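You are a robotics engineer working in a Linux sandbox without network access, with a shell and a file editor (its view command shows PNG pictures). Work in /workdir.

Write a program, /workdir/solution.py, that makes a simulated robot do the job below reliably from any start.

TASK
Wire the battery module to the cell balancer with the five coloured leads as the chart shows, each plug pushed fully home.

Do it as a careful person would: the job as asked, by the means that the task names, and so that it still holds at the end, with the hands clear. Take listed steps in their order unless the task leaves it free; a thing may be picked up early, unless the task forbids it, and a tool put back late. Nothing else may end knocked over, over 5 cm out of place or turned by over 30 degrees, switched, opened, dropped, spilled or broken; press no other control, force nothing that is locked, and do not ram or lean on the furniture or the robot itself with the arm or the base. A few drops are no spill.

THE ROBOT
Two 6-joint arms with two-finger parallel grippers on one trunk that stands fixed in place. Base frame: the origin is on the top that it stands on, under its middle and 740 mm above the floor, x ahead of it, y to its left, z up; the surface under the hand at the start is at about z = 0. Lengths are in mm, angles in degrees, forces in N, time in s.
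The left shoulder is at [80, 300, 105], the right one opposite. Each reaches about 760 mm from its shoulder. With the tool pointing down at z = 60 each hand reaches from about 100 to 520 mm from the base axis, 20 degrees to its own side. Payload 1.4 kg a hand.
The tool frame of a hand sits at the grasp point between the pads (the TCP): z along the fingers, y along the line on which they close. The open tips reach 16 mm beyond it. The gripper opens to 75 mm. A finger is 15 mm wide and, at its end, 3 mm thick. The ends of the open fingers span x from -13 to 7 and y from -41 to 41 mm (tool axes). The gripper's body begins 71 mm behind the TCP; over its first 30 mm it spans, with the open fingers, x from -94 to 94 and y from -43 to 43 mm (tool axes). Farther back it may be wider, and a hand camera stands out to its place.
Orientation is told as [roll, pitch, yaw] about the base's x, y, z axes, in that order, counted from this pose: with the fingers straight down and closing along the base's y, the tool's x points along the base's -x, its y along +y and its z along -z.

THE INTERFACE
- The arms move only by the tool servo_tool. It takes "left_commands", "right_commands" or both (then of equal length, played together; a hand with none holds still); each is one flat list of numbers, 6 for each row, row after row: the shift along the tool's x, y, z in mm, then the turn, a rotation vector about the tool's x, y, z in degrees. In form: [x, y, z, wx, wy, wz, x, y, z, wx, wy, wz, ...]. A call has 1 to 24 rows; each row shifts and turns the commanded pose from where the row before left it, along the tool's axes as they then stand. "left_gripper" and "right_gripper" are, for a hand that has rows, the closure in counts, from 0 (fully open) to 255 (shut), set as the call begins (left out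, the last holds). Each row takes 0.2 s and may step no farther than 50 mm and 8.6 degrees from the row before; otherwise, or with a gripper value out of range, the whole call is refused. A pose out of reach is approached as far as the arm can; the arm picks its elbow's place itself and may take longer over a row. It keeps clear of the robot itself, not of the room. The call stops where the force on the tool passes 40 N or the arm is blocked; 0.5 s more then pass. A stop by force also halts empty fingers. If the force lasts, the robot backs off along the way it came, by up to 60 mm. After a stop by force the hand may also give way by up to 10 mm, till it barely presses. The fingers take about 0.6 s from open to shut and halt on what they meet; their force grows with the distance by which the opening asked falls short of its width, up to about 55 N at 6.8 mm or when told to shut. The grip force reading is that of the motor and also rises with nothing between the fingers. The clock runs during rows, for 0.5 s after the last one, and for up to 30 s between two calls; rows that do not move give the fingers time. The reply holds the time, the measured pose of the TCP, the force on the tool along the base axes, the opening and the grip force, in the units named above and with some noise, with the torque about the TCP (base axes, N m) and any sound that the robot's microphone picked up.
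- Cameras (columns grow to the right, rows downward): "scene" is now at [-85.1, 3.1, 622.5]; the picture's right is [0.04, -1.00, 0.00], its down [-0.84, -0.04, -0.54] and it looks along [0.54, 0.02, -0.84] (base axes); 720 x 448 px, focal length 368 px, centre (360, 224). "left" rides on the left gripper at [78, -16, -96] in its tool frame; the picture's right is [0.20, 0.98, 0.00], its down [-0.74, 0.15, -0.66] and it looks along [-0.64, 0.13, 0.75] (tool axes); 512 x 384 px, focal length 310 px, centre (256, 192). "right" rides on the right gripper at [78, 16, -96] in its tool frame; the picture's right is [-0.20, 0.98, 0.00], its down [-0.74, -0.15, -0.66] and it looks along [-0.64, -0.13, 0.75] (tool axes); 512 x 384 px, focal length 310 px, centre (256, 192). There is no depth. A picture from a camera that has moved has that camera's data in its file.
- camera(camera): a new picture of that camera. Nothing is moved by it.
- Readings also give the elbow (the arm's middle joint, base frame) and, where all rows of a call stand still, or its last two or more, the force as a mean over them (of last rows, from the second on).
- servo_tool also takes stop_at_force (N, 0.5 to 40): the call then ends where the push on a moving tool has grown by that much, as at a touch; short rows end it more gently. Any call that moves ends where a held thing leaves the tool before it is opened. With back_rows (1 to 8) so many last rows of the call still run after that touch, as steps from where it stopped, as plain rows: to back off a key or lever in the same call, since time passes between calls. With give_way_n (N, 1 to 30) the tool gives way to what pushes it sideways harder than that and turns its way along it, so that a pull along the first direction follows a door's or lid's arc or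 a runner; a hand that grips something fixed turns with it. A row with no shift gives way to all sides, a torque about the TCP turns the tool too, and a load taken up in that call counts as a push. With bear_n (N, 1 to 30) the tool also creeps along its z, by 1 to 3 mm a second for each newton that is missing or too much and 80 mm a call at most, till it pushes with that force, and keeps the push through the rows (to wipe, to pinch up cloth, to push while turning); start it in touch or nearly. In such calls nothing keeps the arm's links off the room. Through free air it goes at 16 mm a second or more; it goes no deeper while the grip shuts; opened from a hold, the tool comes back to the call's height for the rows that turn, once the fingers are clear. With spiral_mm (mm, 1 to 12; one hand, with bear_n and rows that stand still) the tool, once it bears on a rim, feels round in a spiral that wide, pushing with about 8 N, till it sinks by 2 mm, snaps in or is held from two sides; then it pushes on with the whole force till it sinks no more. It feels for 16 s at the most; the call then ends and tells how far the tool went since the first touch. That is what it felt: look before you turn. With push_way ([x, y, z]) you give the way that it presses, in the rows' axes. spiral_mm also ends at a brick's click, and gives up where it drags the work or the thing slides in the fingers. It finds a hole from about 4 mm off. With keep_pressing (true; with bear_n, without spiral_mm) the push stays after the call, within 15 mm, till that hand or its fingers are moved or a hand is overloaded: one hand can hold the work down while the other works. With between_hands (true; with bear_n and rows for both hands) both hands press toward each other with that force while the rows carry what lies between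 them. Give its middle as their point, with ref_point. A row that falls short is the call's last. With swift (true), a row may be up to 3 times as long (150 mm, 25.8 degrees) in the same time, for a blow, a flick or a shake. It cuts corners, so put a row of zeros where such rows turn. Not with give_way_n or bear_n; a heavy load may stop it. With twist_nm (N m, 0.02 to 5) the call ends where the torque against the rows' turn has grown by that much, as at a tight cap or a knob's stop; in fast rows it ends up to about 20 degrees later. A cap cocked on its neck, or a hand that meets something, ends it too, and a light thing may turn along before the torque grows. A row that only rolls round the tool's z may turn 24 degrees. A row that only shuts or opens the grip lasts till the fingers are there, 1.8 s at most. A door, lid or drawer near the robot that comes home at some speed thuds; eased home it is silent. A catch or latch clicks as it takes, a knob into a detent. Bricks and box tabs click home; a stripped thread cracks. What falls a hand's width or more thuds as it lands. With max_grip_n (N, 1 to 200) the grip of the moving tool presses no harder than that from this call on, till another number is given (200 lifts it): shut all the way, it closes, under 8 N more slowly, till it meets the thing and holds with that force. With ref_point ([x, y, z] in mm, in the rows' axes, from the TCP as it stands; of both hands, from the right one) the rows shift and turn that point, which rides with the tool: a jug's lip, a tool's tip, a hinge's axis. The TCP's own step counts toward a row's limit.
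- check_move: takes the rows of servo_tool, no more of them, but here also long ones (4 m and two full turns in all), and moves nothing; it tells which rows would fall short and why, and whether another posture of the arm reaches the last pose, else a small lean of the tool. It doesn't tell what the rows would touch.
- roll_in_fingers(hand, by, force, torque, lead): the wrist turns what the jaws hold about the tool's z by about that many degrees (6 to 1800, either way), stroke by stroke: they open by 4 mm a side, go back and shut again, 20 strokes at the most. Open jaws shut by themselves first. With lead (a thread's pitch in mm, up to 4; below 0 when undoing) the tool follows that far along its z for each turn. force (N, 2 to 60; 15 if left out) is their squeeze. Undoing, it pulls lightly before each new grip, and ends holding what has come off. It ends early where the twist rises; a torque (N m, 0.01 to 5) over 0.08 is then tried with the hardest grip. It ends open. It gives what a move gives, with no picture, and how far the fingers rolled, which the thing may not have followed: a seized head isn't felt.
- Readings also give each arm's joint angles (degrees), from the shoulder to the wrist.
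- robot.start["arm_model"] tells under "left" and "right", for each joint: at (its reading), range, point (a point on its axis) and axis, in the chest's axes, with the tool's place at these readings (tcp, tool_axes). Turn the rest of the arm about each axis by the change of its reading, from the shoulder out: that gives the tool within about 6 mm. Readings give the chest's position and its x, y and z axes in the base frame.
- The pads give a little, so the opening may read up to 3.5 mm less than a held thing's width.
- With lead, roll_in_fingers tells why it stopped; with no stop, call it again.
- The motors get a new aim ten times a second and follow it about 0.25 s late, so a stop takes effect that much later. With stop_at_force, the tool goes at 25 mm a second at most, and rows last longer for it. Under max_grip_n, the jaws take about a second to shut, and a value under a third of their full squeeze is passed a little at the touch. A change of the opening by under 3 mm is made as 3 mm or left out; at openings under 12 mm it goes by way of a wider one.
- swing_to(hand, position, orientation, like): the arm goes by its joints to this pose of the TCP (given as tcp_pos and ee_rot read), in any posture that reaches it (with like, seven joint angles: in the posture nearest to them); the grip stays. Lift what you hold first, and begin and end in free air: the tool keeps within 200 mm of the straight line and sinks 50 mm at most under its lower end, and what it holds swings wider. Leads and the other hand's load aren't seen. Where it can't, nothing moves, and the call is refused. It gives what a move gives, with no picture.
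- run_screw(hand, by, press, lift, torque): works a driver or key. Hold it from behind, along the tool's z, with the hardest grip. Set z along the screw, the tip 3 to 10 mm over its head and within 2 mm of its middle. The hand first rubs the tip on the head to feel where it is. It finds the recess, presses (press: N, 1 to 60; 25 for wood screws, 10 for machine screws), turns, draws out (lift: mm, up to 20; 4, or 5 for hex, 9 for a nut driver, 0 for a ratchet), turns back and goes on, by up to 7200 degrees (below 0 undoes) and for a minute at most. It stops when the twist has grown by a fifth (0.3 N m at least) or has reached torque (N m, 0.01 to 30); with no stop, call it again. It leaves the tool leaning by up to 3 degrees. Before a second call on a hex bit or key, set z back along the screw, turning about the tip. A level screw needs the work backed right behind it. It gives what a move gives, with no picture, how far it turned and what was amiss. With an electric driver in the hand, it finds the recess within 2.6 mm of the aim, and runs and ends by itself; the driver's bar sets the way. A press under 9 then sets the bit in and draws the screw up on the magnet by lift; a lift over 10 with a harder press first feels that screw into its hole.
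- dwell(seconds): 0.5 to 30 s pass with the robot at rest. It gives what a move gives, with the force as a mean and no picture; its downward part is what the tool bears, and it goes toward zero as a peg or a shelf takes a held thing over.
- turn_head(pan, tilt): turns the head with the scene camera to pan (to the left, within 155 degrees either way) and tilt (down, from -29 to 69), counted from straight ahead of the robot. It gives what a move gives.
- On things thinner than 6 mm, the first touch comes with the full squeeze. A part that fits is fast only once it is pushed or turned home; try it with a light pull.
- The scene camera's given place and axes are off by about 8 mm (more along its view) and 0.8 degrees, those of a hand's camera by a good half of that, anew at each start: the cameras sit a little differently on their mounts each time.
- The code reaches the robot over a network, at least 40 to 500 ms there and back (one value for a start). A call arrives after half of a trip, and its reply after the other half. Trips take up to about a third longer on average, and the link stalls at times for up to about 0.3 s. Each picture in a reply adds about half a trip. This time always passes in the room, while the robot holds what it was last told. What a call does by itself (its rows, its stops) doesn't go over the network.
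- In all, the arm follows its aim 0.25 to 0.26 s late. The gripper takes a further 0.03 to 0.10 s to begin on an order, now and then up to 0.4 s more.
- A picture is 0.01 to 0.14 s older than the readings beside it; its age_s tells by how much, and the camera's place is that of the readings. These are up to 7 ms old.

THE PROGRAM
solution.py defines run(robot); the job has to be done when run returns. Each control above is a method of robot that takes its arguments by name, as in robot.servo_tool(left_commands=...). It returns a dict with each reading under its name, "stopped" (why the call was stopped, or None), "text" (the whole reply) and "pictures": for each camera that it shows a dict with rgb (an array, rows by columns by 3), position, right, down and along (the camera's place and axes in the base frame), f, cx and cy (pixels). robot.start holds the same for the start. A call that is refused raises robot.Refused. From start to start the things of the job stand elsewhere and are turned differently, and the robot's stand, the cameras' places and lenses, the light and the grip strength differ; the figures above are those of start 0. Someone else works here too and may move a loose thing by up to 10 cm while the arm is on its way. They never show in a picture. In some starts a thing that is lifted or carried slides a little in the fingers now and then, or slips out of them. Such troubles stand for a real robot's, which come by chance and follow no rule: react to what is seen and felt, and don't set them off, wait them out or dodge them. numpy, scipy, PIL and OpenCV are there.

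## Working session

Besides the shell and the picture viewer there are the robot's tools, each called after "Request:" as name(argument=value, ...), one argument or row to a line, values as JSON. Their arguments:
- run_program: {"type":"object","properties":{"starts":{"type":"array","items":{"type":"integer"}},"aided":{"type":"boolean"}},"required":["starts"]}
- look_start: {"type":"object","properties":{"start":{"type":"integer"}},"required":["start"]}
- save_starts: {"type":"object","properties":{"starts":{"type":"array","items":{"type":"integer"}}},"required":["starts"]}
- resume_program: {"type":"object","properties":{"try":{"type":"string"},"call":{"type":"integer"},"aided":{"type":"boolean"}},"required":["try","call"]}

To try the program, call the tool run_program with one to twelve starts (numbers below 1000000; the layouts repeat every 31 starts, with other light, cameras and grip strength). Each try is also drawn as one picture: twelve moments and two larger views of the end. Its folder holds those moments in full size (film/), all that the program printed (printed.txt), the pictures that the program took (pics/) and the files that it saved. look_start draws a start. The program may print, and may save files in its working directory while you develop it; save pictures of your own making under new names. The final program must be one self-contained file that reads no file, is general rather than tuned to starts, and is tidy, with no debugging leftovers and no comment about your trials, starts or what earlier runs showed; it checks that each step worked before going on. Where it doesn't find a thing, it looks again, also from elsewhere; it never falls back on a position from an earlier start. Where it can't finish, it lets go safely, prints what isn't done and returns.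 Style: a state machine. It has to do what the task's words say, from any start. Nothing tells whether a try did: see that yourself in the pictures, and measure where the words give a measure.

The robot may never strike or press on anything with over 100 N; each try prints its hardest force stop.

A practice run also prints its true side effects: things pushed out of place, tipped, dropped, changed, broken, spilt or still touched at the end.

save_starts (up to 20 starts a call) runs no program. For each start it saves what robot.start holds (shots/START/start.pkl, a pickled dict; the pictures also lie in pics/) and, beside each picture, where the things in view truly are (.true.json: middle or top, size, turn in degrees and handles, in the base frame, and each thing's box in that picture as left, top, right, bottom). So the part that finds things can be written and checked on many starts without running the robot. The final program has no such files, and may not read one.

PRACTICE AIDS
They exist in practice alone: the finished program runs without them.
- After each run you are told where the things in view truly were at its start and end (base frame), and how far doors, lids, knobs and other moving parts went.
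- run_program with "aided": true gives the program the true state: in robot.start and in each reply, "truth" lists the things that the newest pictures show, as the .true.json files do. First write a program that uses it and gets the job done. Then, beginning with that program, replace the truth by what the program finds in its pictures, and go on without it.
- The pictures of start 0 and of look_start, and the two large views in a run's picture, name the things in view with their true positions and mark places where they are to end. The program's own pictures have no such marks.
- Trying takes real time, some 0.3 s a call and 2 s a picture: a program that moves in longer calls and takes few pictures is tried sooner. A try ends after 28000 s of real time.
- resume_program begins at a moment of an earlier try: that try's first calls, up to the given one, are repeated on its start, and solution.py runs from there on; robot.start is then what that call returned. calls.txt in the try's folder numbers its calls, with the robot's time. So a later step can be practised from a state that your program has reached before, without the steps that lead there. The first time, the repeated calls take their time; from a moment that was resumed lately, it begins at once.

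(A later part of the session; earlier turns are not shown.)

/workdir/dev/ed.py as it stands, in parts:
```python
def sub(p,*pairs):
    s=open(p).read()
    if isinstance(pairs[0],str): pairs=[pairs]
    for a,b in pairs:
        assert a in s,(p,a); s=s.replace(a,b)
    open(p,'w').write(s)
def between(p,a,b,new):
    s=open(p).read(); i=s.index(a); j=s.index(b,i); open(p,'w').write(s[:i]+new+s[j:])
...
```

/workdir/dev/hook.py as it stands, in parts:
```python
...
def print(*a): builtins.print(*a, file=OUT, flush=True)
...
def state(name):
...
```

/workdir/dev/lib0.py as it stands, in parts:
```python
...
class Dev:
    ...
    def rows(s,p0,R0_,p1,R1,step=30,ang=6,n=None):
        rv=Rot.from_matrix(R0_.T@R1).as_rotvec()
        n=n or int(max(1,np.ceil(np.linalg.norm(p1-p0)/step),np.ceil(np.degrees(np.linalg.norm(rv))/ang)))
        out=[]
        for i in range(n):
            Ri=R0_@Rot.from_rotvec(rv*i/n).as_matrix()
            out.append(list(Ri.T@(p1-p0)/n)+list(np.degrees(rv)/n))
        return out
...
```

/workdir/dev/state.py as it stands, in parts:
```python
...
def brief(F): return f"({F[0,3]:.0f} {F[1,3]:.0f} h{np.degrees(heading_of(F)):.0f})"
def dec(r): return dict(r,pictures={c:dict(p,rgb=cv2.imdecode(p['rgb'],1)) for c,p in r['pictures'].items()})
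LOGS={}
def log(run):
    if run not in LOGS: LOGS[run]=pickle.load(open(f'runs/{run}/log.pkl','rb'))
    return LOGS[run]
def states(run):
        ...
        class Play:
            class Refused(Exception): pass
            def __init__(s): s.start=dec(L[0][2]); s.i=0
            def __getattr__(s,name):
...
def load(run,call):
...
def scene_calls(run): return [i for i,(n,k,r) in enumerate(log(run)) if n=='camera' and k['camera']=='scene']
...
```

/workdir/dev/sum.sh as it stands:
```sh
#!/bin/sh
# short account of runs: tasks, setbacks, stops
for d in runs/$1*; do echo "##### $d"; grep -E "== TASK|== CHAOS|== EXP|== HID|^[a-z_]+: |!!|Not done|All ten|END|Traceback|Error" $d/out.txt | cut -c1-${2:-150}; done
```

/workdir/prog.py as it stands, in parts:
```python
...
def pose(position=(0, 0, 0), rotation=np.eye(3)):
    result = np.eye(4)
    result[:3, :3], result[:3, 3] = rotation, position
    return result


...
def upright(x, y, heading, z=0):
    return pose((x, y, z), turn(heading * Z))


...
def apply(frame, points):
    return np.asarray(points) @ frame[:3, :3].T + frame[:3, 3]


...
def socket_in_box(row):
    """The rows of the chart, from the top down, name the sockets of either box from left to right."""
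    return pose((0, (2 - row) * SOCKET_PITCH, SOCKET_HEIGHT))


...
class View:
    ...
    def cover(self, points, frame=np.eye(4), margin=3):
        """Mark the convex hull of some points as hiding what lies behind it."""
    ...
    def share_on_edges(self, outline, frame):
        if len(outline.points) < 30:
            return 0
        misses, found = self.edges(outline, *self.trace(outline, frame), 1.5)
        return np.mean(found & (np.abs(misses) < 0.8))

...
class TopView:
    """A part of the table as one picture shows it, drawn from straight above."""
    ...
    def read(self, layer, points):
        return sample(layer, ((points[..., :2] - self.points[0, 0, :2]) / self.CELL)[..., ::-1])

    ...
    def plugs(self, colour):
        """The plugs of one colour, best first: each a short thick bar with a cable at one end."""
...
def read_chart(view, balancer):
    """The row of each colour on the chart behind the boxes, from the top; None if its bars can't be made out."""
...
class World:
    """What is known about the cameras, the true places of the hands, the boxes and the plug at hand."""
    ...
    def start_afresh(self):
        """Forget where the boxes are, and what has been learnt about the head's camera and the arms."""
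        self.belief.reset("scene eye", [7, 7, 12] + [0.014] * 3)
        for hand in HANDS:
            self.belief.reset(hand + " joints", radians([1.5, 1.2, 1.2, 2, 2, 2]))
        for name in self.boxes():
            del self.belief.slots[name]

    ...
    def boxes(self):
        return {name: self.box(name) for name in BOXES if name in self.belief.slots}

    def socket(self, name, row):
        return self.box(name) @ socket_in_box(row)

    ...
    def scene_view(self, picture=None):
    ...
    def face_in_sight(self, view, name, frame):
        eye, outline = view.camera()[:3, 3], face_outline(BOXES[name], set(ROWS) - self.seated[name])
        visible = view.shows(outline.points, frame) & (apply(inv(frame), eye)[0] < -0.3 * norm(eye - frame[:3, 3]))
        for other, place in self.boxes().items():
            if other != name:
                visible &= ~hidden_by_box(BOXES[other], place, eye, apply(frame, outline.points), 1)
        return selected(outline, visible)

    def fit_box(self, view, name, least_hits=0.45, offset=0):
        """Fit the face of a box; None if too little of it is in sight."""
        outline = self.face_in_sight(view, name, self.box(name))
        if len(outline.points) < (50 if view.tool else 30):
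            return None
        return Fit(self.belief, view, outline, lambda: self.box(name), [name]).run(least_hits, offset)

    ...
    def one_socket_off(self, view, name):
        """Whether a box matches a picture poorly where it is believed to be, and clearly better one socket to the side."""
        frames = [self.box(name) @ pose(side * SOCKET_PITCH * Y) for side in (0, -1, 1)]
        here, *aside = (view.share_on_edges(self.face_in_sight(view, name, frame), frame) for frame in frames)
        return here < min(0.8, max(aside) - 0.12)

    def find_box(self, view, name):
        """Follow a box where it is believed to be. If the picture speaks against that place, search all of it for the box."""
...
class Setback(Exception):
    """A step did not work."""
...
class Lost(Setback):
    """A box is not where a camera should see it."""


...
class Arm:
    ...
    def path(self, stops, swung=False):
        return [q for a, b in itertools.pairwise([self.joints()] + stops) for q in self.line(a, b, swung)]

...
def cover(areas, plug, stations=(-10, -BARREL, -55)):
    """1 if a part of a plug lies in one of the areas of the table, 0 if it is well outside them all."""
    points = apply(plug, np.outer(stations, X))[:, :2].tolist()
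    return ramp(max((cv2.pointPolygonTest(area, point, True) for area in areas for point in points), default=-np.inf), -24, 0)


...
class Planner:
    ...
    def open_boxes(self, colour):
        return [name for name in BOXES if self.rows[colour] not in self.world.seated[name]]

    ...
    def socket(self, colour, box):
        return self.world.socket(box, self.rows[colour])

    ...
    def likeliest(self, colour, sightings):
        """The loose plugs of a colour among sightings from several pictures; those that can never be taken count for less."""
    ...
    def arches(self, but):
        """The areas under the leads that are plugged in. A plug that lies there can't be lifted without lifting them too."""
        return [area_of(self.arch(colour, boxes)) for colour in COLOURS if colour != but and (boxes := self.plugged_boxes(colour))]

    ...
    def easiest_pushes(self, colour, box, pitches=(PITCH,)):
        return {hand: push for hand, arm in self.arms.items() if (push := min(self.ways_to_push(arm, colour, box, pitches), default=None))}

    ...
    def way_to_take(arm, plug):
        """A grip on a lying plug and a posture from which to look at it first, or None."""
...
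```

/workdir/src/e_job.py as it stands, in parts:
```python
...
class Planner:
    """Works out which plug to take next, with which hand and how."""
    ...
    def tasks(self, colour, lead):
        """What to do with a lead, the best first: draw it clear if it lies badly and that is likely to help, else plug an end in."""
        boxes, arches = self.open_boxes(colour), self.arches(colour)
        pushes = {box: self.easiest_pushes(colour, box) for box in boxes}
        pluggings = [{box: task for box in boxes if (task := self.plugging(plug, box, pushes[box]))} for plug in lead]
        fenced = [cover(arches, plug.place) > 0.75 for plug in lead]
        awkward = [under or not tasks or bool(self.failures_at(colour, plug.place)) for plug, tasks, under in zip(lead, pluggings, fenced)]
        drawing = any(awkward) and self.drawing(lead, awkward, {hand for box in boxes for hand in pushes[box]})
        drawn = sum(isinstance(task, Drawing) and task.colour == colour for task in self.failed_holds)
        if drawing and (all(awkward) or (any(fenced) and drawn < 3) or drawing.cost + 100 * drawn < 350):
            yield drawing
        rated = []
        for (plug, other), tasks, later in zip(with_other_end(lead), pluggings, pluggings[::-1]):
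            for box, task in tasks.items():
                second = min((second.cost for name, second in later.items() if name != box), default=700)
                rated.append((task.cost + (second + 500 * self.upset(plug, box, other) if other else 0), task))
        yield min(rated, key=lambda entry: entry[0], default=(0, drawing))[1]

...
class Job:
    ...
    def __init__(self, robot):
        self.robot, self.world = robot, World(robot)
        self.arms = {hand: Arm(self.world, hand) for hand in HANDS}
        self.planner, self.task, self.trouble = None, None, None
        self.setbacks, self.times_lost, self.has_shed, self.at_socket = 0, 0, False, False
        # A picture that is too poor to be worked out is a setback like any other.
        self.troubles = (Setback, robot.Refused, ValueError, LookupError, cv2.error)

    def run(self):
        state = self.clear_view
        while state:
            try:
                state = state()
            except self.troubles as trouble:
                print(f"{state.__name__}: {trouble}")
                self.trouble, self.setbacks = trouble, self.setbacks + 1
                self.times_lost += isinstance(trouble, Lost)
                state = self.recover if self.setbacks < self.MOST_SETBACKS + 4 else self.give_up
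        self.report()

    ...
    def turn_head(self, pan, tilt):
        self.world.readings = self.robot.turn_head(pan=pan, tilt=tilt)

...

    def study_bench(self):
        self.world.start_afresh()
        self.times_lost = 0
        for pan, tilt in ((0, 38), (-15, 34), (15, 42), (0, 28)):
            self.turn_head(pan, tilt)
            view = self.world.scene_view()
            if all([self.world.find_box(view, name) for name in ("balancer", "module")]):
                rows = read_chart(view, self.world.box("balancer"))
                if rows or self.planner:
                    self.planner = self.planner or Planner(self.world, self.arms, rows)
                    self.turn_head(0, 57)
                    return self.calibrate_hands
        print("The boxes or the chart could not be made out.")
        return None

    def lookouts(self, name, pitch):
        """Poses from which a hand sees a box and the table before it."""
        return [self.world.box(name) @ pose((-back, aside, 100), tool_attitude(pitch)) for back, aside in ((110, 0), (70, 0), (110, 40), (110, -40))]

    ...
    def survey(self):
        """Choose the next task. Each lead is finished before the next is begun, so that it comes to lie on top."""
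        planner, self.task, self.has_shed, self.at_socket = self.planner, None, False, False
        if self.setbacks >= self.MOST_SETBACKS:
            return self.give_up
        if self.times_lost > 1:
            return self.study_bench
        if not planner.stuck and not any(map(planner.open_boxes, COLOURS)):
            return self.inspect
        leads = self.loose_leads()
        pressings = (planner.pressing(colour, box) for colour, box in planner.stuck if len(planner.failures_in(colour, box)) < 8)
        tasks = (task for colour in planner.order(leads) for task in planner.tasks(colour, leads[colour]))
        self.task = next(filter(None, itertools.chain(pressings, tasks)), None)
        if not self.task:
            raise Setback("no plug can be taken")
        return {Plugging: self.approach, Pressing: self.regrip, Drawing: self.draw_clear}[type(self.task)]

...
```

Request:
run_program(
  starts=[310,315,321,327,334,336],
  aided=true,
)

```text
start 310: the program ran to its end; ended at 946 s after 546 calls; force stops 0; side effects: none; picture: runs/034_start310/film.png
truly, at the start (base frame, mm): black balance lead middle [173.0, 129.0, 2.0]; black banana plug middle [279.0, 155.0, 6.0], turned -95.0 degrees; black banana plug middle [274.0, 86.0, 6.0], turned -95.0 degrees; white balance lead middle [139.0, -25.0, 4.0]; white banana plug middle [240.0, 18.0, 6.0], turned -85.0 degrees; white banana plug middle [246.0, -51.0, 6.0], turned -85.0 degrees; yellow balance lead middle [299.0, 389.0, 2.0]; yellow banana plug middle [407.0, 372.0, 6.0], turned -117.0 degrees; yellow banana plug middle [375.0, 310.0, 6.0], turned -117.0 degrees; blue balance lead middle [330.0, -330.0, 2.0]; blue banana plug middle [399.0, -245.0, 6.0],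 turned -57.0 degrees; blue banana plug middle [437.0, -303.0, 6.0], turned -57.0 degrees; red balance lead middle [201.0, 20.0, 2.0]; red banana plug middle [305.0, 55.0, 6.0], turned -90.0 degrees; red banana plug middle [305.0, -15.0, 6.0], turned -90.0 degrees; tapped module middle [463.0, 122.0, 57.0], turned -93.0 degrees
truly, at the end (base frame, mm): black balance lead middle [287.0, 94.0, 20.0]; black banana plug middle [389.0, 194.0, 40.0], turned -92.0 degrees; black banana plug middle [360.0, -20.0, 40.0], turned -90.0 degrees; white balance lead middle [298.0, 52.0, 32.0]; white banana plug middle [360.0, -54.0, 40.0], turned -90.0 degrees; white banana plug middle [387.0, 160.0, 40.0], turned -92.0 degrees; yellow balance lead middle [291.0, 29.0, 30.0]; yellow banana plug middle [360.0, -88.0, 40.0], turned -90.0 degrees; yellow banana plug middle [386.0, 126.0, 40.0], turned -93.0 degrees; blue balance lead middle [290.0, -14.0, 31.0]; blue banana plug middle [360.0, -122.0, 40.0], turned -90.0 degrees; blue banana plug middle [384.0, 92.0, 40.0], turned -92.0 degrees; red balance lead middle [286.0, -42.0, 16.0]; red banana plug middle [382.0, 58.0, 40.0], turned -93.0 degrees; red banana plug middle [360.0, -156.0, 40.0], turned -90.0 degrees
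seated 10 setbacks 7

start 315: the program ran to its end; ended at 1177 s after 673 calls; force stops 0; side effects: none; picture: runs/034_start315/film.png
truly, at the start (base frame, mm): black balance lead middle [249.0, 152.0, 3.0]; black banana plug middle [360.0, 129.0, 6.0], turned -118.0 degrees; black banana plug middle [319.0, 70.0, 6.0], turned -121.0 degrees; white balance lead middle [141.0, -43.0, 3.0]; white banana plug middle [251.0, -37.0, 6.0], turned -105.0 degrees; white banana plug middle [232.0, -104.0, 6.0], turned -105.0 degrees; yellow balance lead middle [216.0, 190.0, 3.0]; yellow banana plug middle [310.0, 247.0, 6.0], turned -77.0 degrees; yellow banana plug middle [326.0, 179.0, 6.0], turned -82.0 degrees; blue balance lead middle [288.0, -327.0, 2.0]; blue banana plug middle [392.0, -292.0, 6.0], turned -90.0 degrees; blue banana plug middle [392.0, -362.0, 6.0], turned -90.0 degrees; red balance lead middle [242.0, -26.0, 3.0]; red banana plug middle [356.0, -8.0, 6.0], turned -118.0 degrees; red banana plug middle [323.0, -70.0, 6.0], turned -118.0 degrees; tapped module middle [476.0, 90.0, 57.0], turned -86.0 degrees
truly, at the end (base frame, mm): black balance lead middle [316.0, 37.0, 17.0]; black banana plug middle [395.0, 152.0, 40.0], turned -86.0 degrees; black banana plug middle [410.0, -70.0, 40.0], turned -90.0 degrees; white balance lead middle [328.0, 14.0, 31.0]; white banana plug middle [410.0, -104.0, 40.0], turned -92.0 degrees; white banana plug middle [397.0, 118.0, 40.0], turned -86.0 degrees; yellow balance lead middle [331.0, -30.0, 33.0]; yellow banana plug middle [410.0, -138.0, 40.0], turned -90.0 degrees; yellow banana plug middle [399.0, 84.0, 40.0], turned -86.0 degrees; blue balance lead middle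 [328.0, -62.0, 34.0]; blue banana plug middle [410.0, -172.0, 40.0], turned -90.0 degrees; blue banana plug middle [401.0, 50.0, 40.0], turned -85.0 degrees; red balance lead middle [324.0, -108.0, 17.0]; red banana plug middle [404.0, 17.0, 40.0], turned -86.0 degrees; red banana plug middle [410.0, -206.0, 40.0], turned -90.0 degrees
seated 10 setbacks 11

start 321: the program ran to its end; ended at 1301 s after 600 calls; force stops 0; side effects: none; picture: runs/034_start321/film.png
truly, at the start (base frame, mm): black balance lead middle [265.0, 152.0, 2.0]; black banana plug middle [369.0, 186.0, 6.0], turned -90.0 degrees; black banana plug middle [369.0, 116.0, 6.0], turned -90.0 degrees; white balance lead middle [190.0, -83.0, 2.0]; white banana plug middle [298.0, -62.0, 6.0], turned -97.0 degrees; white banana plug middle [289.0, -131.0, 6.0], turned -97.0 degrees; yellow balance lead middle [296.0, 284.0, 2.0]; yellow banana plug middle [406.0, 292.0, 6.0], turned -104.0 degrees; yellow banana plug middle [389.0, 225.0, 6.0], turned -104.0 degrees; blue balance lead middle [328.0, -249.0, 2.0]; blue banana plug middle [437.0, -249.0, 6.0], turned -109.0 degrees; blue banana plug middle [415.0, -315.0, 6.0], turned -109.0 degrees; red balance lead middle [261.0, 44.0, 2.0]; red banana plug middle [369.0, 65.0, 6.0], turned -98.0 degrees; red banana plug middle [360.0, -4.0, 6.0], turned -98.0 degrees; tapped module middle [525.0, 129.0, 57.0], turned -88.0 degrees
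truly, at the end (base frame, mm): black balance lead middle [265.0, 152.0, 2.0]; black banana plug middle [369.0, 186.0, 6.0], turned -90.0 degrees; black banana plug middle [369.0, 116.0, 6.0], turned -90.0 degrees; white balance lead middle [196.0, -126.0, 2.0]; white banana plug middle [301.0, -60.0, 6.0], turned -76.0 degrees; white banana plug middle [292.0, -144.0, 6.0], turned -68.0 degrees; yellow balance lead middle [296.0, 284.0, 2.0]; yellow banana plug middle [406.0, 292.0, 6.0], turned -104.0 degrees; yellow banana plug middle [389.0, 225.0, 6.0], turned -104.0 degrees; blue balance lead middle [351.0, -237.0, 2.0]; blue banana plug middle [459.0, -199.0, 6.0], turned -91.0 degrees; blue banana plug middle [445.0, -314.0, 6.0], turned -117.0 degrees; red balance lead middle [436.0, -233.0, 9.0]; red banana plug middle [520.0, -336.0, 6.0], turned -103.0 degrees; red banana plug middle [410.0, -156.0, 40.0], turned -90.0 degrees
seated 1 setbacks 30

start 327: the program ran to its end; ended at 1224 s after 620 calls; force stops 1, the hardest at 42 N; side effects: none; picture: runs/034_start327/film.png
truly, at the start (base frame, mm): black balance lead middle [203.0, 77.0, 2.0]; black banana plug middle [302.0, 126.0, 6.0], turned -83.0 degrees; black banana plug middle [311.0, 57.0, 6.0], turned -83.0 degrees; white balance lead middle [251.0, -180.0, 3.0]; white banana plug middle [370.0, -165.0, 6.0], turned -92.0 degrees; white banana plug middle [336.0, -197.0, 6.0], turned -77.0 degrees; yellow balance lead middle [257.0, 182.0, 2.0]; yellow banana plug middle [354.0, 234.0, 6.0], turned -81.0 degrees; yellow banana plug middle [365.0, 165.0, 6.0], turned -81.0 degrees; blue balance lead middle [243.0, -309.0, 2.0]; blue banana plug middle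 [347.0, -273.0, 6.0], turned -89.0 degrees; blue banana plug middle [348.0, -343.0, 6.0], turned -89.0 degrees; red balance lead middle [232.0, -90.0, 2.0]; red banana plug middle [301.0, -4.0, 6.0], turned -56.0 degrees; red banana plug middle [340.0, -63.0, 6.0], turned -60.0 degrees; tapped module middle [501.0, 75.0, 57.0], turned -91.0 degrees
truly, at the end (base frame, mm): black balance lead middle [330.0, 42.0, 17.0]; black banana plug middle [425.0, 144.0, 40.0], turned -91.0 degrees; black banana plug middle [410.0, -70.0, 40.0], turned -90.0 degrees; white balance lead middle [377.0, 18.0, 32.0]; white banana plug middle [410.0, -104.0, 40.0], turned -91.0 degrees; white banana plug middle [424.0, 110.0, 40.0], turned 90.0 degrees; yellow balance lead middle [338.0, -23.0, 31.0]; yellow banana plug middle [410.0, -138.0, 40.0], turned -91.0 degrees; yellow banana plug middle [424.0, 76.0, 40.0], turned -91.0 degrees; blue balance lead middle [339.0, -57.0, 33.0]; blue banana plug middle [410.0, -172.0, 40.0], turned -90.0 degrees; blue banana plug middle [423.0, 42.0, 40.0], turned -91.0 degrees; red balance lead middle [350.0, -94.0, 25.0]; red banana plug middle [422.0, 8.0, 40.0], turned -91.0 degrees; red banana plug middle [410.0, -206.0, 40.0], turned -90.0 degrees
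seated 10 setbacks 12

start 334: the program ran to its end; ended at 1537 s after 708 calls; force stops 0; side effects: none; picture: runs/034_start334/film.png
truly, at the start (base frame, mm): black balance lead middle [212.0, 110.0, 2.0]; black banana plug middle [322.0, 114.0, 6.0], turned -107.0 degrees; black banana plug middle [302.0, 47.0, 6.0], turned -107.0 degrees; white balance lead middle [215.0, -109.0, 3.0]; white banana plug middle [325.0, -118.0, 6.0], turned -112.0 degrees; white banana plug middle [296.0, -182.0, 6.0], turned -115.0 degrees; yellow balance lead middle [342.0, 249.0, 2.0]; yellow banana plug middle [447.0, 282.0, 6.0], turned -91.0 degrees; yellow banana plug middle [446.0, 212.0, 6.0], turned -91.0 degrees; blue balance lead middle [367.0, -294.0, 2.0]; blue banana plug middle [470.0, -255.0, 6.0], turned -88.0 degrees; blue banana plug middle [472.0, -324.0, 6.0], turned -88.0 degrees; red balance lead middle [209.0, -35.0, 3.0]; red banana plug middle [313.0, 5.0, 6.0], turned -88.0 degrees; red banana plug middle [314.0, -66.0, 6.0], turned -86.0 degrees; tapped module middle [472.0, 83.0, 57.0], turned -91.0 degrees
truly, at the end (base frame, mm): black balance lead middle [316.0, 39.0, 18.0]; black banana plug middle [396.0, 152.0, 40.0], turned -90.0 degrees; black banana plug middle [410.0, -70.0, 40.0], turned -90.0 degrees; white balance lead middle [316.0, 2.0, 20.0]; white banana plug middle [395.0, 118.0, 40.0], turned -91.0 degrees; white banana plug middle [410.0, -104.0, 40.0], turned -90.0 degrees; yellow balance lead middle [324.0, -25.0, 32.0]; yellow banana plug middle [410.0, -138.0, 40.0], turned -90.0 degrees; yellow banana plug middle [395.0, 84.0, 40.0], turned -91.0 degrees; blue balance lead middle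 [326.0, -58.0, 30.0]; blue banana plug middle [410.0, -172.0, 40.0], turned -90.0 degrees; blue banana plug middle [394.0, 50.0, 40.0], turned -90.0 degrees; red balance lead middle [316.0, -98.0, 18.0]; red banana plug middle [394.0, 16.0, 40.0], turned -91.0 degrees; red banana plug middle [410.0, -206.0, 40.0], turned -90.0 degrees
seated 10 setbacks 15

start 336: the program ran to its end; ended at 1122 s after 653 calls; force stops 0; side effects: none; picture: runs/034_start336/film.png
truly, at the start (base frame, mm): black balance lead middle [207.0, 106.0, 3.0]; black banana plug middle [317.0, 109.0, 6.0], turned -107.0 degrees; black banana plug middle [296.0, 42.0, 6.0], turned -107.0 degrees; white balance lead middle [141.0, -99.0, 2.0]; white banana plug middle [237.0, -46.0, 6.0], turned -80.0 degrees; white banana plug middle [250.0, -115.0, 6.0], turned -80.0 degrees; yellow balance lead middle [277.0, 283.0, 2.0]; yellow banana plug middle [387.0, 287.0, 6.0], turned -107.0 degrees; yellow banana plug middle [367.0, 220.0, 6.0], turned -107.0 degrees; blue balance lead middle [241.0, -277.0, 2.0]; blue banana plug middle [344.0, -238.0, 6.0], turned -88.0 degrees; blue banana plug middle [346.0, -308.0, 6.0], turned -88.0 degrees; red balance lead middle [262.0, 65.0, 2.0]; red banana plug middle [372.0, 63.0, 6.0], turned -109.0 degrees; red banana plug middle [349.0, -3.0, 6.0], turned -109.0 degrees; tapped module middle [494.0, 76.0, 57.0], turned -93.0 degrees
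truly, at the end (base frame, mm): black balance lead middle [328.0, 44.0, 19.0]; black banana plug middle [420.0, 148.0, 40.0], turned -92.0 degrees; black banana plug middle [410.0, -70.0, 40.0], turned -90.0 degrees; white balance lead middle [332.0, 1.0, 27.0]; white banana plug middle [410.0, -104.0, 40.0], turned -90.0 degrees; white banana plug middle [418.0, 114.0, 40.0], turned -92.0 degrees; yellow balance lead middle [331.0, -23.0, 32.0]; yellow banana plug middle [410.0, -138.0, 40.0], turned -90.0 degrees; yellow banana plug middle [417.0, 80.0, 40.0], turned -92.0 degrees; blue balance lead middle [333.0, -58.0, 33.0]; blue banana plug middle [410.0, -172.0, 40.0], turned -90.0 degrees; blue banana plug middle [415.0, 46.0, 40.0], turned -92.0 degrees; red balance lead middle [350.0, -91.0, 29.0]; red banana plug middle [410.0, -206.0, 40.0], turned -90.0 degrees; red banana plug middle [413.0, 12.0, 40.0], turned -93.0 degrees
seated 10 setbacks 12
```

```bash
cd /workdir && sh dev/sum.sh 034_start321 120 | grep -v EXPECT | head -70; echo; sh dev/sum.sh 034 110 | grep -v "TASK\|EXPECT\|HIDDEN\|gaps\|held thing" | awk '/#####/{p=($2!~/321/)} p'
```

```text
##### runs/034_start321
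  == TASK Plugg red cover 0.0 (390 60 6 h-7) right module lean -15 cost 16
  == CHAOS module belief (0, -34, 0) module
approach: the module isn't where it was seen
  == TASK Drawi red cover 0.0 (227 77 6 h45) left DRAW to (178 90 6 h43) cost 48
  == TASK Plugg red cover 0.0 (330 0 6 h-15) left balancer lean 0 cost 8
  == CHAOS drop
enter: the fingers don't have the barrel
  == TASK Plugg red cover 0.0 (406 -164 6 h-15) right balancer lean 42 cost 46
  == TASK Drawi red cover 0.0 (312 27 6 h55) right DRAW to (264 40 6 h12) cost 342
  == TASK Drawi red cover 0.0 (263 -4 6 h60) left DRAW to (214 -17 6 h39) cost 341
  == TASK Drawi red cover 0.0 (236 -17 6 h55) left DRAW to (272 -52 6 h101) cost 351
  == TASK Drawi red cover 0.0 (245 -92 6 h65) left DRAW to (197 -105 6 h41) cost 402
  == TASK Drawi red cover 0.0 (229 -77 6 h56) left DRAW to (152 -98 6 h25) cost 355
  == TASK Drawi red cover 0.0 (176 -97 6 h50) left DRAW to (219 -122 6 h119) cost 424
  == TASK Drawi red cover 0.0 (208 -182 6 h102) right DRAW to (265 -238 6 h132) cost 425
  == TASK Drawi red cover 0.0 (239 -202 6 h82) right DRAW to (264 -245 6 h103) cost 417
      !! stop stopped in row 4 (right hand): the held thing left the tool; the commanded pose is now the measured one
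  == TASK Drawi red cover 0.0 (261 -228 6 h93) right DRAW to (236 -271 6 h56) cost 439
  == TASK Drawi red cover 0.0 (245 -307 6 h125) right DRAW to (270 -350 6 h144) cost 405
      !! stop stopped in row 1 (right hand): the held thing left the tool; the commanded pose is now the measured one
  == TASK Drawi red cover 0.0 (258 -314 6 h106) right DRAW to (245 -362 6 h76) cost 400
  == TASK Drawi red cover 0.0 (257 -358 6 h111) right DRAW to (300 -333 6 h178) cost 451
  == TASK Drawi red cover 0.0 (298 -337 6 h147) right DRAW to (273 -381 6 h82) cost 432
  == TASK Drawi red cover 0.0 (285 -374 6 h116) right DRAW to (328 -349 6 h-176) cost 457
  == TASK Drawi red cover 0.0 (328 -352 6 h160) right DRAW to (315 -401 6 h98) cost 442
  == TASK Drawi red cover 0.0 (324 -390 6 h129) right DRAW to (359 -355 6 h-163) cost 479
  == TASK Drawi red cover 0.0 (356 -359 6 h160) right DRAW to (343 -407 6 h97) cost 444
  == TASK Drawi red cover 0.0 (385 -392 6 h-123) right DRAW to (429 -367 6 h-94) cost 490
  == HIDDEN blue (503 -332 6 h-25)
  == TASK Drawi red cover 0.0 (408 -396 6 h-171) right DRAW to (408 -316 6 h-79) cost 508
  == HIDDEN blue (457 -208 6 h-17)
  == TASK Drawi red cover 0.0 (411 -340 6 h-79) right DRAW to (333 -320 6 h-10) cost 397
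  == HIDDEN blue (455 -207 6 h-16)
  == TASK Drawi red cover 0.0 (323 -315 6 h-60) right DRAW to (275 -327 6 h-14) cost 342
  == HIDDEN blue (463 -210 6 h-13)
  == TASK Drawi red cover 0.0 (300 -298 6 h170) right DRAW to (275 -254 6 h-174) cost 375
  == HIDDEN blue (497 -223 6 h-18)
  == TASK Drawi red cover 0.0 (270 -258 6 h-170) right DRAW to (245 -214 6 h-154) cost 388
  == HIDDEN blue (496 -225 6 h-21)
  == TASK Drawi red cover 0.0 (249 -272 6 h-60) right DRAW to (373 -348 6 h-56) cost 413
  == HIDDEN blue (497 -224 6 h-21)
  == TASK Drawi red cover 0.0 (375 -346 6 h-52) right DRAW to (416 -370 6 h-115) cost 405
  == HIDDEN blue (492 -225 6 h-24)
  == TASK Drawi red cover 0.0 (419 -370 6 h-68) right DRAW to (471 -370 6 h-72) cost 431
  == TASK Drawi red cover 0.0 (472 -373 6 h-38) right DRAW to (528 -343 6 h-63) cost 389
Not done: black lead to the module, black lead to the balancer, red lead to the module, white lead to the module, white 
END t 1300.5 cpu 136 setbacks 30

##### runs/034_start310
  == CHAOS module belief (15, -45, 0) module
approach: the module isn't where it was seen
  == CHAOS drop
enter: the fingers don't have the barrel
  == CHAOS module belief (15, -45, 0) balancer
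  == CHAOS plug
approach: the plug isn't where it was seen
  == CHAOS drop
carry: the fingers don't have the barrel
All ten plugs are home.
END t 945.8 cpu 82 setbacks 7
##### runs/034_start315
  == CHAOS module belief (0, -80, 0) module
approach: the module isn't where it was seen
  == CHAOS drop
enter: the fingers don't have the barrel
  == CHAOS module belief (-70, 0, -0.1) balancer
  == CHAOS plug
approach: the plug isn't where it was seen
  == CHAOS module belief (-70, 0, -0.1) module
approach: the module isn't where it was seen
  == CHAOS drop
carry: the fingers don't have the barrel
All ten plugs are home.
END t 1177.3 cpu 133 setbacks 11
##### runs/034_start327
  == CHAOS module belief (0, -80, 0) module
approach: the module isn't where it was seen
  == CHAOS drop
enter: the fingers don't have the barrel
  == CHAOS module belief (-20, -68, 0) balancer
approach: the module isn't where it was seen
  == CHAOS module belief (15, -45, 0) balancer
  == CHAOS drop
enter: the fingers don't have the barrel
      !! stop stopped in row 19 (right hand): the force on the tool passed its limit at 42 N (the readings are
withdraw: the arm was stopped
All ten plugs are home.
END t 1223.9 cpu 98 setbacks 12
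##### runs/034_start334
  == CHAOS module belief (0, -34, 0) module
carry: the socket isn't where it was seen
approach: the module isn't where it was seen
  == CHAOS drop
enter: the fingers don't have the barrel
  == CHAOS plug
approach: the plug isn't where it was seen
  == CHAOS module belief (-50, -60, 0.1) module
approach: the module isn't where it was seen
  == CHAOS drop
enter: the fingers don't have the barrel
All ten plugs are home.
END t 1536.4 cpu 105 setbacks 15
##### runs/034_start336
  == CHAOS module belief (0, -80, 0) module
approach: the module isn't where it was seen
carry: the plug has slipped in the fingers
  == CHAOS module belief (-70, 0, -0.1) balancer
approach: the module isn't where it was seen
  == CHAOS drop
enter: the fingers don't have the barrel
  == CHAOS module belief (0, -80, 0) balancer
approach: the module isn't where it was seen
  == CHAOS drop
enter: the fingers don't have the barrel
All ten plugs are home.
END t 1122.3 cpu 99 setbacks 12
```

```bash
cd /workdir && grep -E "survey|plugs red" runs/034_start321/out.txt | sed -n 9,24p | cut -c1-120; cat dev/pic.py | head -20; python3 - <<'E'
import sys; sys.path.insert(0,'dev')
from state import *
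print(scene_calls('034_start321'))
E
```

```text
      plugs red 0.88(341 74 6 h60) 0.78(406 -164 6 h-15)
      plugs red 0.96(409 -165 6 h-15)
[126] t=267.3 survey
      plugs red 0.87(341 74 6 h60)
[144] t=308.4 survey
      plugs red 0.90(305 57 6 h53)
[161] t=352.4 survey
      plugs red 0.91(271 27 6 h53)
[180] t=396.8 survey
      plugs red 0.90(270 -0 6 h82)
[196] t=440.0 survey
      plugs red 0.91(263 -33 6 h53)
[214] t=486.5 survey
      plugs red 0.91(199 -69 6 h53)
[235] t=534.1 survey
      plugs red 0.95(216 -90 6 h90)
# pic.py RUN call[:x0,y0,x1,y1] ... : recorded pictures side by side (hand pictures turned upright)
import sys,pickle,glob; sys.path.insert(0,'.'); import numpy as np, cv2
L=pickle.load(open(glob.glob(f'runs/{sys.argv[1]}*')[0]+'/log.pkl','rb')); out=[]
for a in sys.argv[2:]:
    i=int(a.split(':')[0])
    while not L[i][2]['pictures']: i+=1
    c,p=list(L[i][2]['pictures'].items())[0]; im=cv2.imdecode(p['rgb'],1)[...,::-1]; im=(255*(im/255.)**.8).astype(np.uint8)
    if c!='scene': im=im[::-1,::-1]
    if ':' in a: x0,y0,x1,y1=map(int,a.split(':')[1].split(',')); im=im[y0:y1,x0:x1]
    k=min(600/im.shape[1],420/im.shape[0]); im=cv2.resize(im,None,fx=k,fy=k,interpolation=cv2.INTER_CUBIC); im=np.pad(im,((0,420-im.shape[0]),(0,600-im.shape[1]),(0,0)))
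    cv2.putText(im,f'{i} {c}',(3,16),0,.55,(255,255,0),1,cv2.LINE_AA); out.append(im)
cols=2 if len(out)<5 else 3; out+=[0*out[0]]*(-len(out)%cols); cv2.imwrite('tmp/a.png',np.vstack([np.hstack(out[i:i+cols]) for i in range(0,len(out),cols)]))
[6, 21, 30, 45, 93, 127, 145, 162, 181, 197, 215, 236, 255, 272, 290, 304, 321, 340, 359, 378, 396, 415, 433, 448, 470, 489, 506, 520, 535, 550, 568, 581, 583]
```

```bash
cd /workdir && python3 dev/pic.py 034_start321 93:220,100,540,330 127:220,100,540,330 162:220,100,540,330 215:220,100,540,330 && cat > dev/why.py <<'E'
import sys; sys.path.insert(0,'dev')
from state import *
run=sys.argv[1]; colour=sys.argv[2]
for call in map(int,sys.argv[3:]):
    j=load(run,call); w=j.world; P=j.planner
    v=w.scene_view(); P.top=TopView(v,w.boxes(),(60,-560),(700,560))
    lead=P.likeliest(colour,P.top.plugs(colour))
    for box in P.open_boxes(colour):
        pushes=P.easiest_pushes(colour,box); print(call,box,brief(P.socket(colour,box)),{h:(round(p[0]),round(np.degrees(p[1]))) for h,p in pushes.items()})
        for p in lead: print('    ',brief(p.place),'cover',cover(P.arches(colour),p.place),{h:P.way_to_take(a,p.place) is not None for h,a in j.arms.items()})
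E
python3 dev/why.py 034_start321 red 21 93 127 145 162 181 197 215
```

```text
Traceback (most recent call last):
  File "/workdir/dev/why.py", line 5, in <module>
    j=load(run,call); w=j.world; P=j.planner
  File "/workdir/dev/state.py", line 37, in load
    j=Job(R()); w=j.world
  File "/workdir/prog.py", line 1483, in __init__
    self.troubles = (Setback, robot.Refused, ValueError, LookupError, cv2.error)
                              ^^^^^^^^^^^^^
AttributeError: 'R' object has no attribute 'Refused'
```

```bash
cd /workdir && sed -i 's/^        start=dec(L\[0\]\[2\])$/        start=dec(L[0][2]); Refused=KeyboardInterrupt/' dev/state.py && python3 dev/why.py 034_start321 red 21 93 127 145 162 181 197 215
```

```text
seated 1 setbacks 30
21 module (470 50 h0) {'left': (54, -30), 'right': (10, -15)}
     (386 56 h-7) cover 0.0 {'left': True, 'right': True}
     (378 -14 h-7) cover 0.0 {'left': True, 'right': True}
21 balancer (426 -162 h-1) {'left': (0, 0), 'right': (63, 42)}
     (386 56 h-7) cover 0.0 {'left': True, 'right': True}
     (378 -14 h-7) cover 0.0 {'left': True, 'right': True}
93 module (470 19 h1) {}
     (341 74 h60) cover 0.0 {'left': False, 'right': True}
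     (406 -166 h-15) cover 0.0 {'left': True, 'right': True}
93 balancer (427 -161 h-1) {'left': (0, 0), 'right': (62, 42)}
     (341 74 h60) cover 0.0 {'left': False, 'right': True}
     (406 -166 h-15) cover 0.0 {'left': True, 'right': True}
127 module (471 20 h1) {}
     (339 70 h60) cover 0.0 {'left': False, 'right': True}
145 module (471 20 h1) {}
     (305 57 h53) cover 0.0 {'left': False, 'right': True}
162 module (471 20 h1) {}
     (271 27 h53) cover 0.0 {'left': False, 'right': True}
181 module (471 20 h1) {}
     (268 -2 h82) cover 0.0 {'left': False, 'right': True}
197 module (471 20 h1) {}
     (263 -33 h53) cover 0.0 {'left': False, 'right': True}
215 module (471 20 h1) {}
     (199 -69 h53) cover 0.0 {'left': False, 'right': False}
```

View /workdir/tmp/a.png

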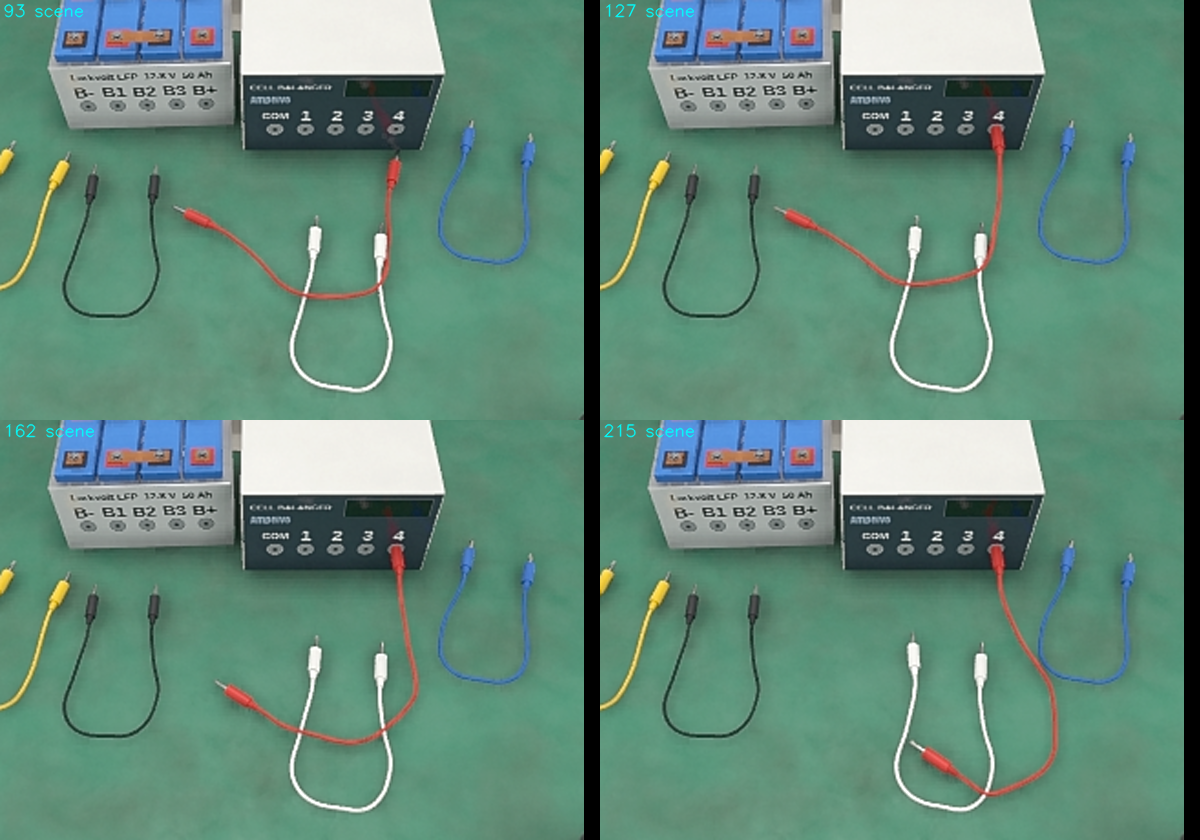

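```bash
cd /workdir && cat > dev/offq.py <<'E'
import sys,re; sys.path.insert(0,'dev')
from state import *
import state
# head pictures of recorded runs with a fresh world that follows them; margin of the one-socket-off test, rightly placed and set off
for run in sys.argv[1:]:
    L=log(run); txt=open(f'runs/{run}/out.txt').read()
    class R: start=dec(L[0][2])
    w=World(R()); rows=dict(black=0,white=1,yellow=2,blue=3,red=4); out=[]; bad=[]
    calls=[6]+[int(c)+1 for c in re.findall(r'\[(\d+)\] t=\S+ survey',txt)]
    for c in calls:
        if L[c][0]!='camera' or L[c][1]['camera']!='scene': continue
        w.readings=next(L[i][2] for i in range(c,0,-1) if 'left_width' in L[i][2])
        m=[t for t in L[0][2]['truth'] if 'module' in t['name']][0]; M=upright(*m['centre'][:2],radians(m['yaw']+90))@pose(-67.5*X)
        w.seated['module']={rows[t['name'].split()[0]] for t in L[c][2]['truth'] if 'banana' in t['name'] and t['centre'][2]>38 and norm(apply(inv(M@socket_in_box(rows[t['name'].split()[0]])),t['centre']))<22}
        v=w.scene_view(dec(L[c][2])['pictures']['scene']); w.find_box(v,'balancer'); w.find_box(v,'module')
        def margin(v):
            fr=[w.box('module')@pose(s*34*Y) for s in (0,-1,1)]; h,*a=(v.share_on_edges(w.face_in_sight(v,'module',f),f) for f in fr); return h,h-max(a)
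        out.append(margin(v)[1])
        keep=w.belief.mean.copy(),w.belief.cov.copy()
        w.belief.mean[w.belief.slots['module']][:]; w.belief.mean[w.belief.slots['module'][:2]]-=34*w.box('module')[:2,1]
        v=w.scene_view(dec(L[c][2])['pictures']['scene']); w.fit_box(v,'balancer'); f=w.fit_box(v,'module')
        bad.append('r' if f==0 else 'c' if w.one_socket_off(v,'module') else 'X')
        w.belief.mean,w.belief.cov=keep
    print(run,'least margin %.2f'%min(out),''.join(bad)); state.LOGS.clear()
E
timeout 560 python3 dev/offq.py 030_start257 030_start277 030_start250 030_start269 029_start233 029_start246 029_start251 029_start227 028_start158 028_start179
```

```text
030_start257 least margin 0.03 XXXXXXXXXccXXcc
030_start277 least margin -0.09 XXXXXXXXrcrrrr
030_start250 least margin -0.01 XXXXXXXXXXcccc
030_start269 least margin -0.03 XXXXXXXXXcXX
029_start233 least margin 0.01 ccXXcXXcccccc
029_start246 least margin -0.09 XXXXXXXXXXcrcc
029_start251 least margin 0.08 XcXXXXXXXXcccX
029_start227 least margin 0.06 XcXXXXXXXXXXccccc
028_start158 least margin 0.05 cXXXXXXXXXXXcccX
028_start179 least margin 0.14 cccccccccccccccccc
```

```bash
cd /workdir && grep -E "^[a-z_]+: " runs/02[4-9]*/out.txt runs/030*/out.txt runs/031*/printed.txt | grep -v "^runs/027" | grep -v "gaps:" | sed -E 's/^runs\/([0-9]+_start[0-9]+)\/[a-z.]+:/\1 /' | awk '{r=$1; $1=""; c[$0]++; w[$0]=w[$0]" "r} END{for(k in c) print c[k], k, (k~/where|sight|taken/? w[k]:"")}' | sort -rn | cut -c1-230
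python3 - <<'E'
import sys; sys.path.insert(0,'dev')
from ed import *
sub(J,("""        self.setbacks, self.times_lost, self.has_shed, self.at_socket = 0, 0, False, False
""","""        self.setbacks, self.lost, self.has_shed, self.at_socket = 0, False, False, False
"""),
("                self.times_lost += isinstance(trouble, Lost)\n","                self.lost |= isinstance(trouble, Lost)\n"),
("        if self.times_lost > 1:\n","        if self.lost:\n"),
('''raise Setback("no plug can be taken")''','''raise Lost("no plug can be taken")'''),
("""        drawing = any(awkward) and self.drawing(lead, awkward, {hand for box in boxes for hand in pushes[box]})
""","""        hands = {hand for box in boxes for hand in pushes[box]}
        drawing = hands and any(awkward) and self.drawing(lead, awkward, hands)
"""))
between(J,"    def study_bench(self):","    def lookouts(",'''    def study_bench(self):
        """Find the boxes and read the chart with the head. This is done anew whenever things are not where they were believed to be."""
        self.world.start_afresh()
        self.lost = True
        for pan, tilt in ((0, 38), (-15, 34), (15, 42), (0, 28), (0, 48), (25, 38), (-25, 44)):
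            self.turn_head(pan, tilt)
            view = self.world.scene_view()
            if all([self.world.find_box(view, name) for name in ("balancer", "module")]):
                rows = read_chart(view, self.world.box("balancer"))
                if rows or self.planner:
                    self.planner, self.lost = self.planner or Planner(self.world, self.arms, rows), False
                    self.turn_head(0, 57)
                    return self.calibrate_hands
        print("The boxes or the chart could not be made out.")
        return None

''')
sub(D,('''    """A box is not where a camera should see it."""''','''    """What is believed about the boxes is in doubt."""'''))
E
grep -n "lost" src/e_job.py
```

```text
16  withdraw: a pose is out of reach 
5  enter: the plug has slipped in the fingers 
3  lift: the hand is held back 
2  survey: the module isn't in sight  031_start1001 031_start1001
2  lift: the arm was stopped 
2  let_go: a pose is out of reach 
2  enter: the hand touches a box 
2  draw_clear: the fingers don't have the lead 
2  draw_clear: the arm was stopped 
2  carry: the plug has slipped in the fingers 
2  carry: the arm was stopped 
1  withdraw: row 17 steps farther than a row can; nothing moved 
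1  shed: the lead is caught 
1  grasp: the fingers don't have the barrel 
1  grasp: a pose is out of reach 
1  enter: the socket isn't where it was seen  025_start153
1  enter: the pin didn't find the hole 
1  approach: the plug isn't where it was seen  026_start130
72:    """A lead is stiff: the shorter the way of a plug, the more of its turn is lost again when the hand lets go."""
73:    lost = wrapped(heading_of(start) - heading_of(place)) * (0.12 + 0.35 * ramp(distance(start, place), 130, 40))
74:    return place @ pose(-30 * X) @ upright(0, 0, lost) @ pose(30 * X)
335:        self.setbacks, self.lost, self.has_shed, self.at_socket = 0, False, False, False
347:                self.lost |= isinstance(trouble, Lost)
399:        self.lost = True
406:                    self.planner, self.lost = self.planner or Planner(self.world, self.arms, rows), False
470:        if self.lost:
```

```bash
cd /workdir && ls && ls src dev runs 2>/dev/null | head -120 && wc -l src/*.py && cat dev/build.sh
```

```text
dev
pics
prog.py
runs
shots
solution.py
src
start0
tmp
tools_m.py
dev:
arch.py
ba.py
back.py
build.sh
calib.py
calib1.py
calib2.py
chaos.py
col.py
d3.py
dims.py
draws.py
e1.py
e2.py
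e3.py
e4.py
e5.py
e6.py
e7.py
e8.py
e9.py
ed.py
evalfit.py
evalheld.py
fake.py
film.py
fing.py
fing2.py
first.py
force.py
gapq.py
heldtest.py
hook.py
hull.py
insp.py
jl.py
joint.py
kin.py
layouts.py
lib0.py
mkres.sh
modfit.py
noise.py
now.sh
offq.py
opts.py
order.py
pic.py
pics.py
pinch.py
plan.py
plot.py
probe.py
probe_an.py
prof.py
prof2.py
pushes.py
quiet.py
reach.py
rect.py
replay.py
res17.py
rivals.py
scene0.py
seg.sh
snap.py
state.py
stats.py
stiff.py
strip.py
sum.sh
t_chart.py
t_chart2.py
t_layer.py
t_plug.py
t_scene.py
task.py
touch.py
tows.py
tq.py
track.py
why.py

runs:
024_start81
024_start82
024_start87
024_start88
024_start89
024_start90
024_start91
024_start92
025_start113
025_start118
025_start120
025_start121
025_start122
025_start123
025_start153
025_start91
026_start130
026_start139
026_start144
026_start148
026_start149
026_start152
026_start184
026_start215
028_start130
028_start158
028_start161
028_start165
028_start174
028_start179
028_start181
028_start185
029_start220
029_start227
029_start233
   238 src/a_geometry.py
   419 src/b_sight.py
   232 src/c_world.py
   258 src/d_motion.py
   777 src/e_job.py
  1924 total
#!/bin/sh
cd /workdir; cat src/*.py > prog.py
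if [ "$1" = final ]; then cp prog.py solution.py; else cat prog.py dev/hook.py > solution.py; echo "def LIMIT(j): j.MOST_SETBACKS = ${1:-8}" >> solution.py; fi
```

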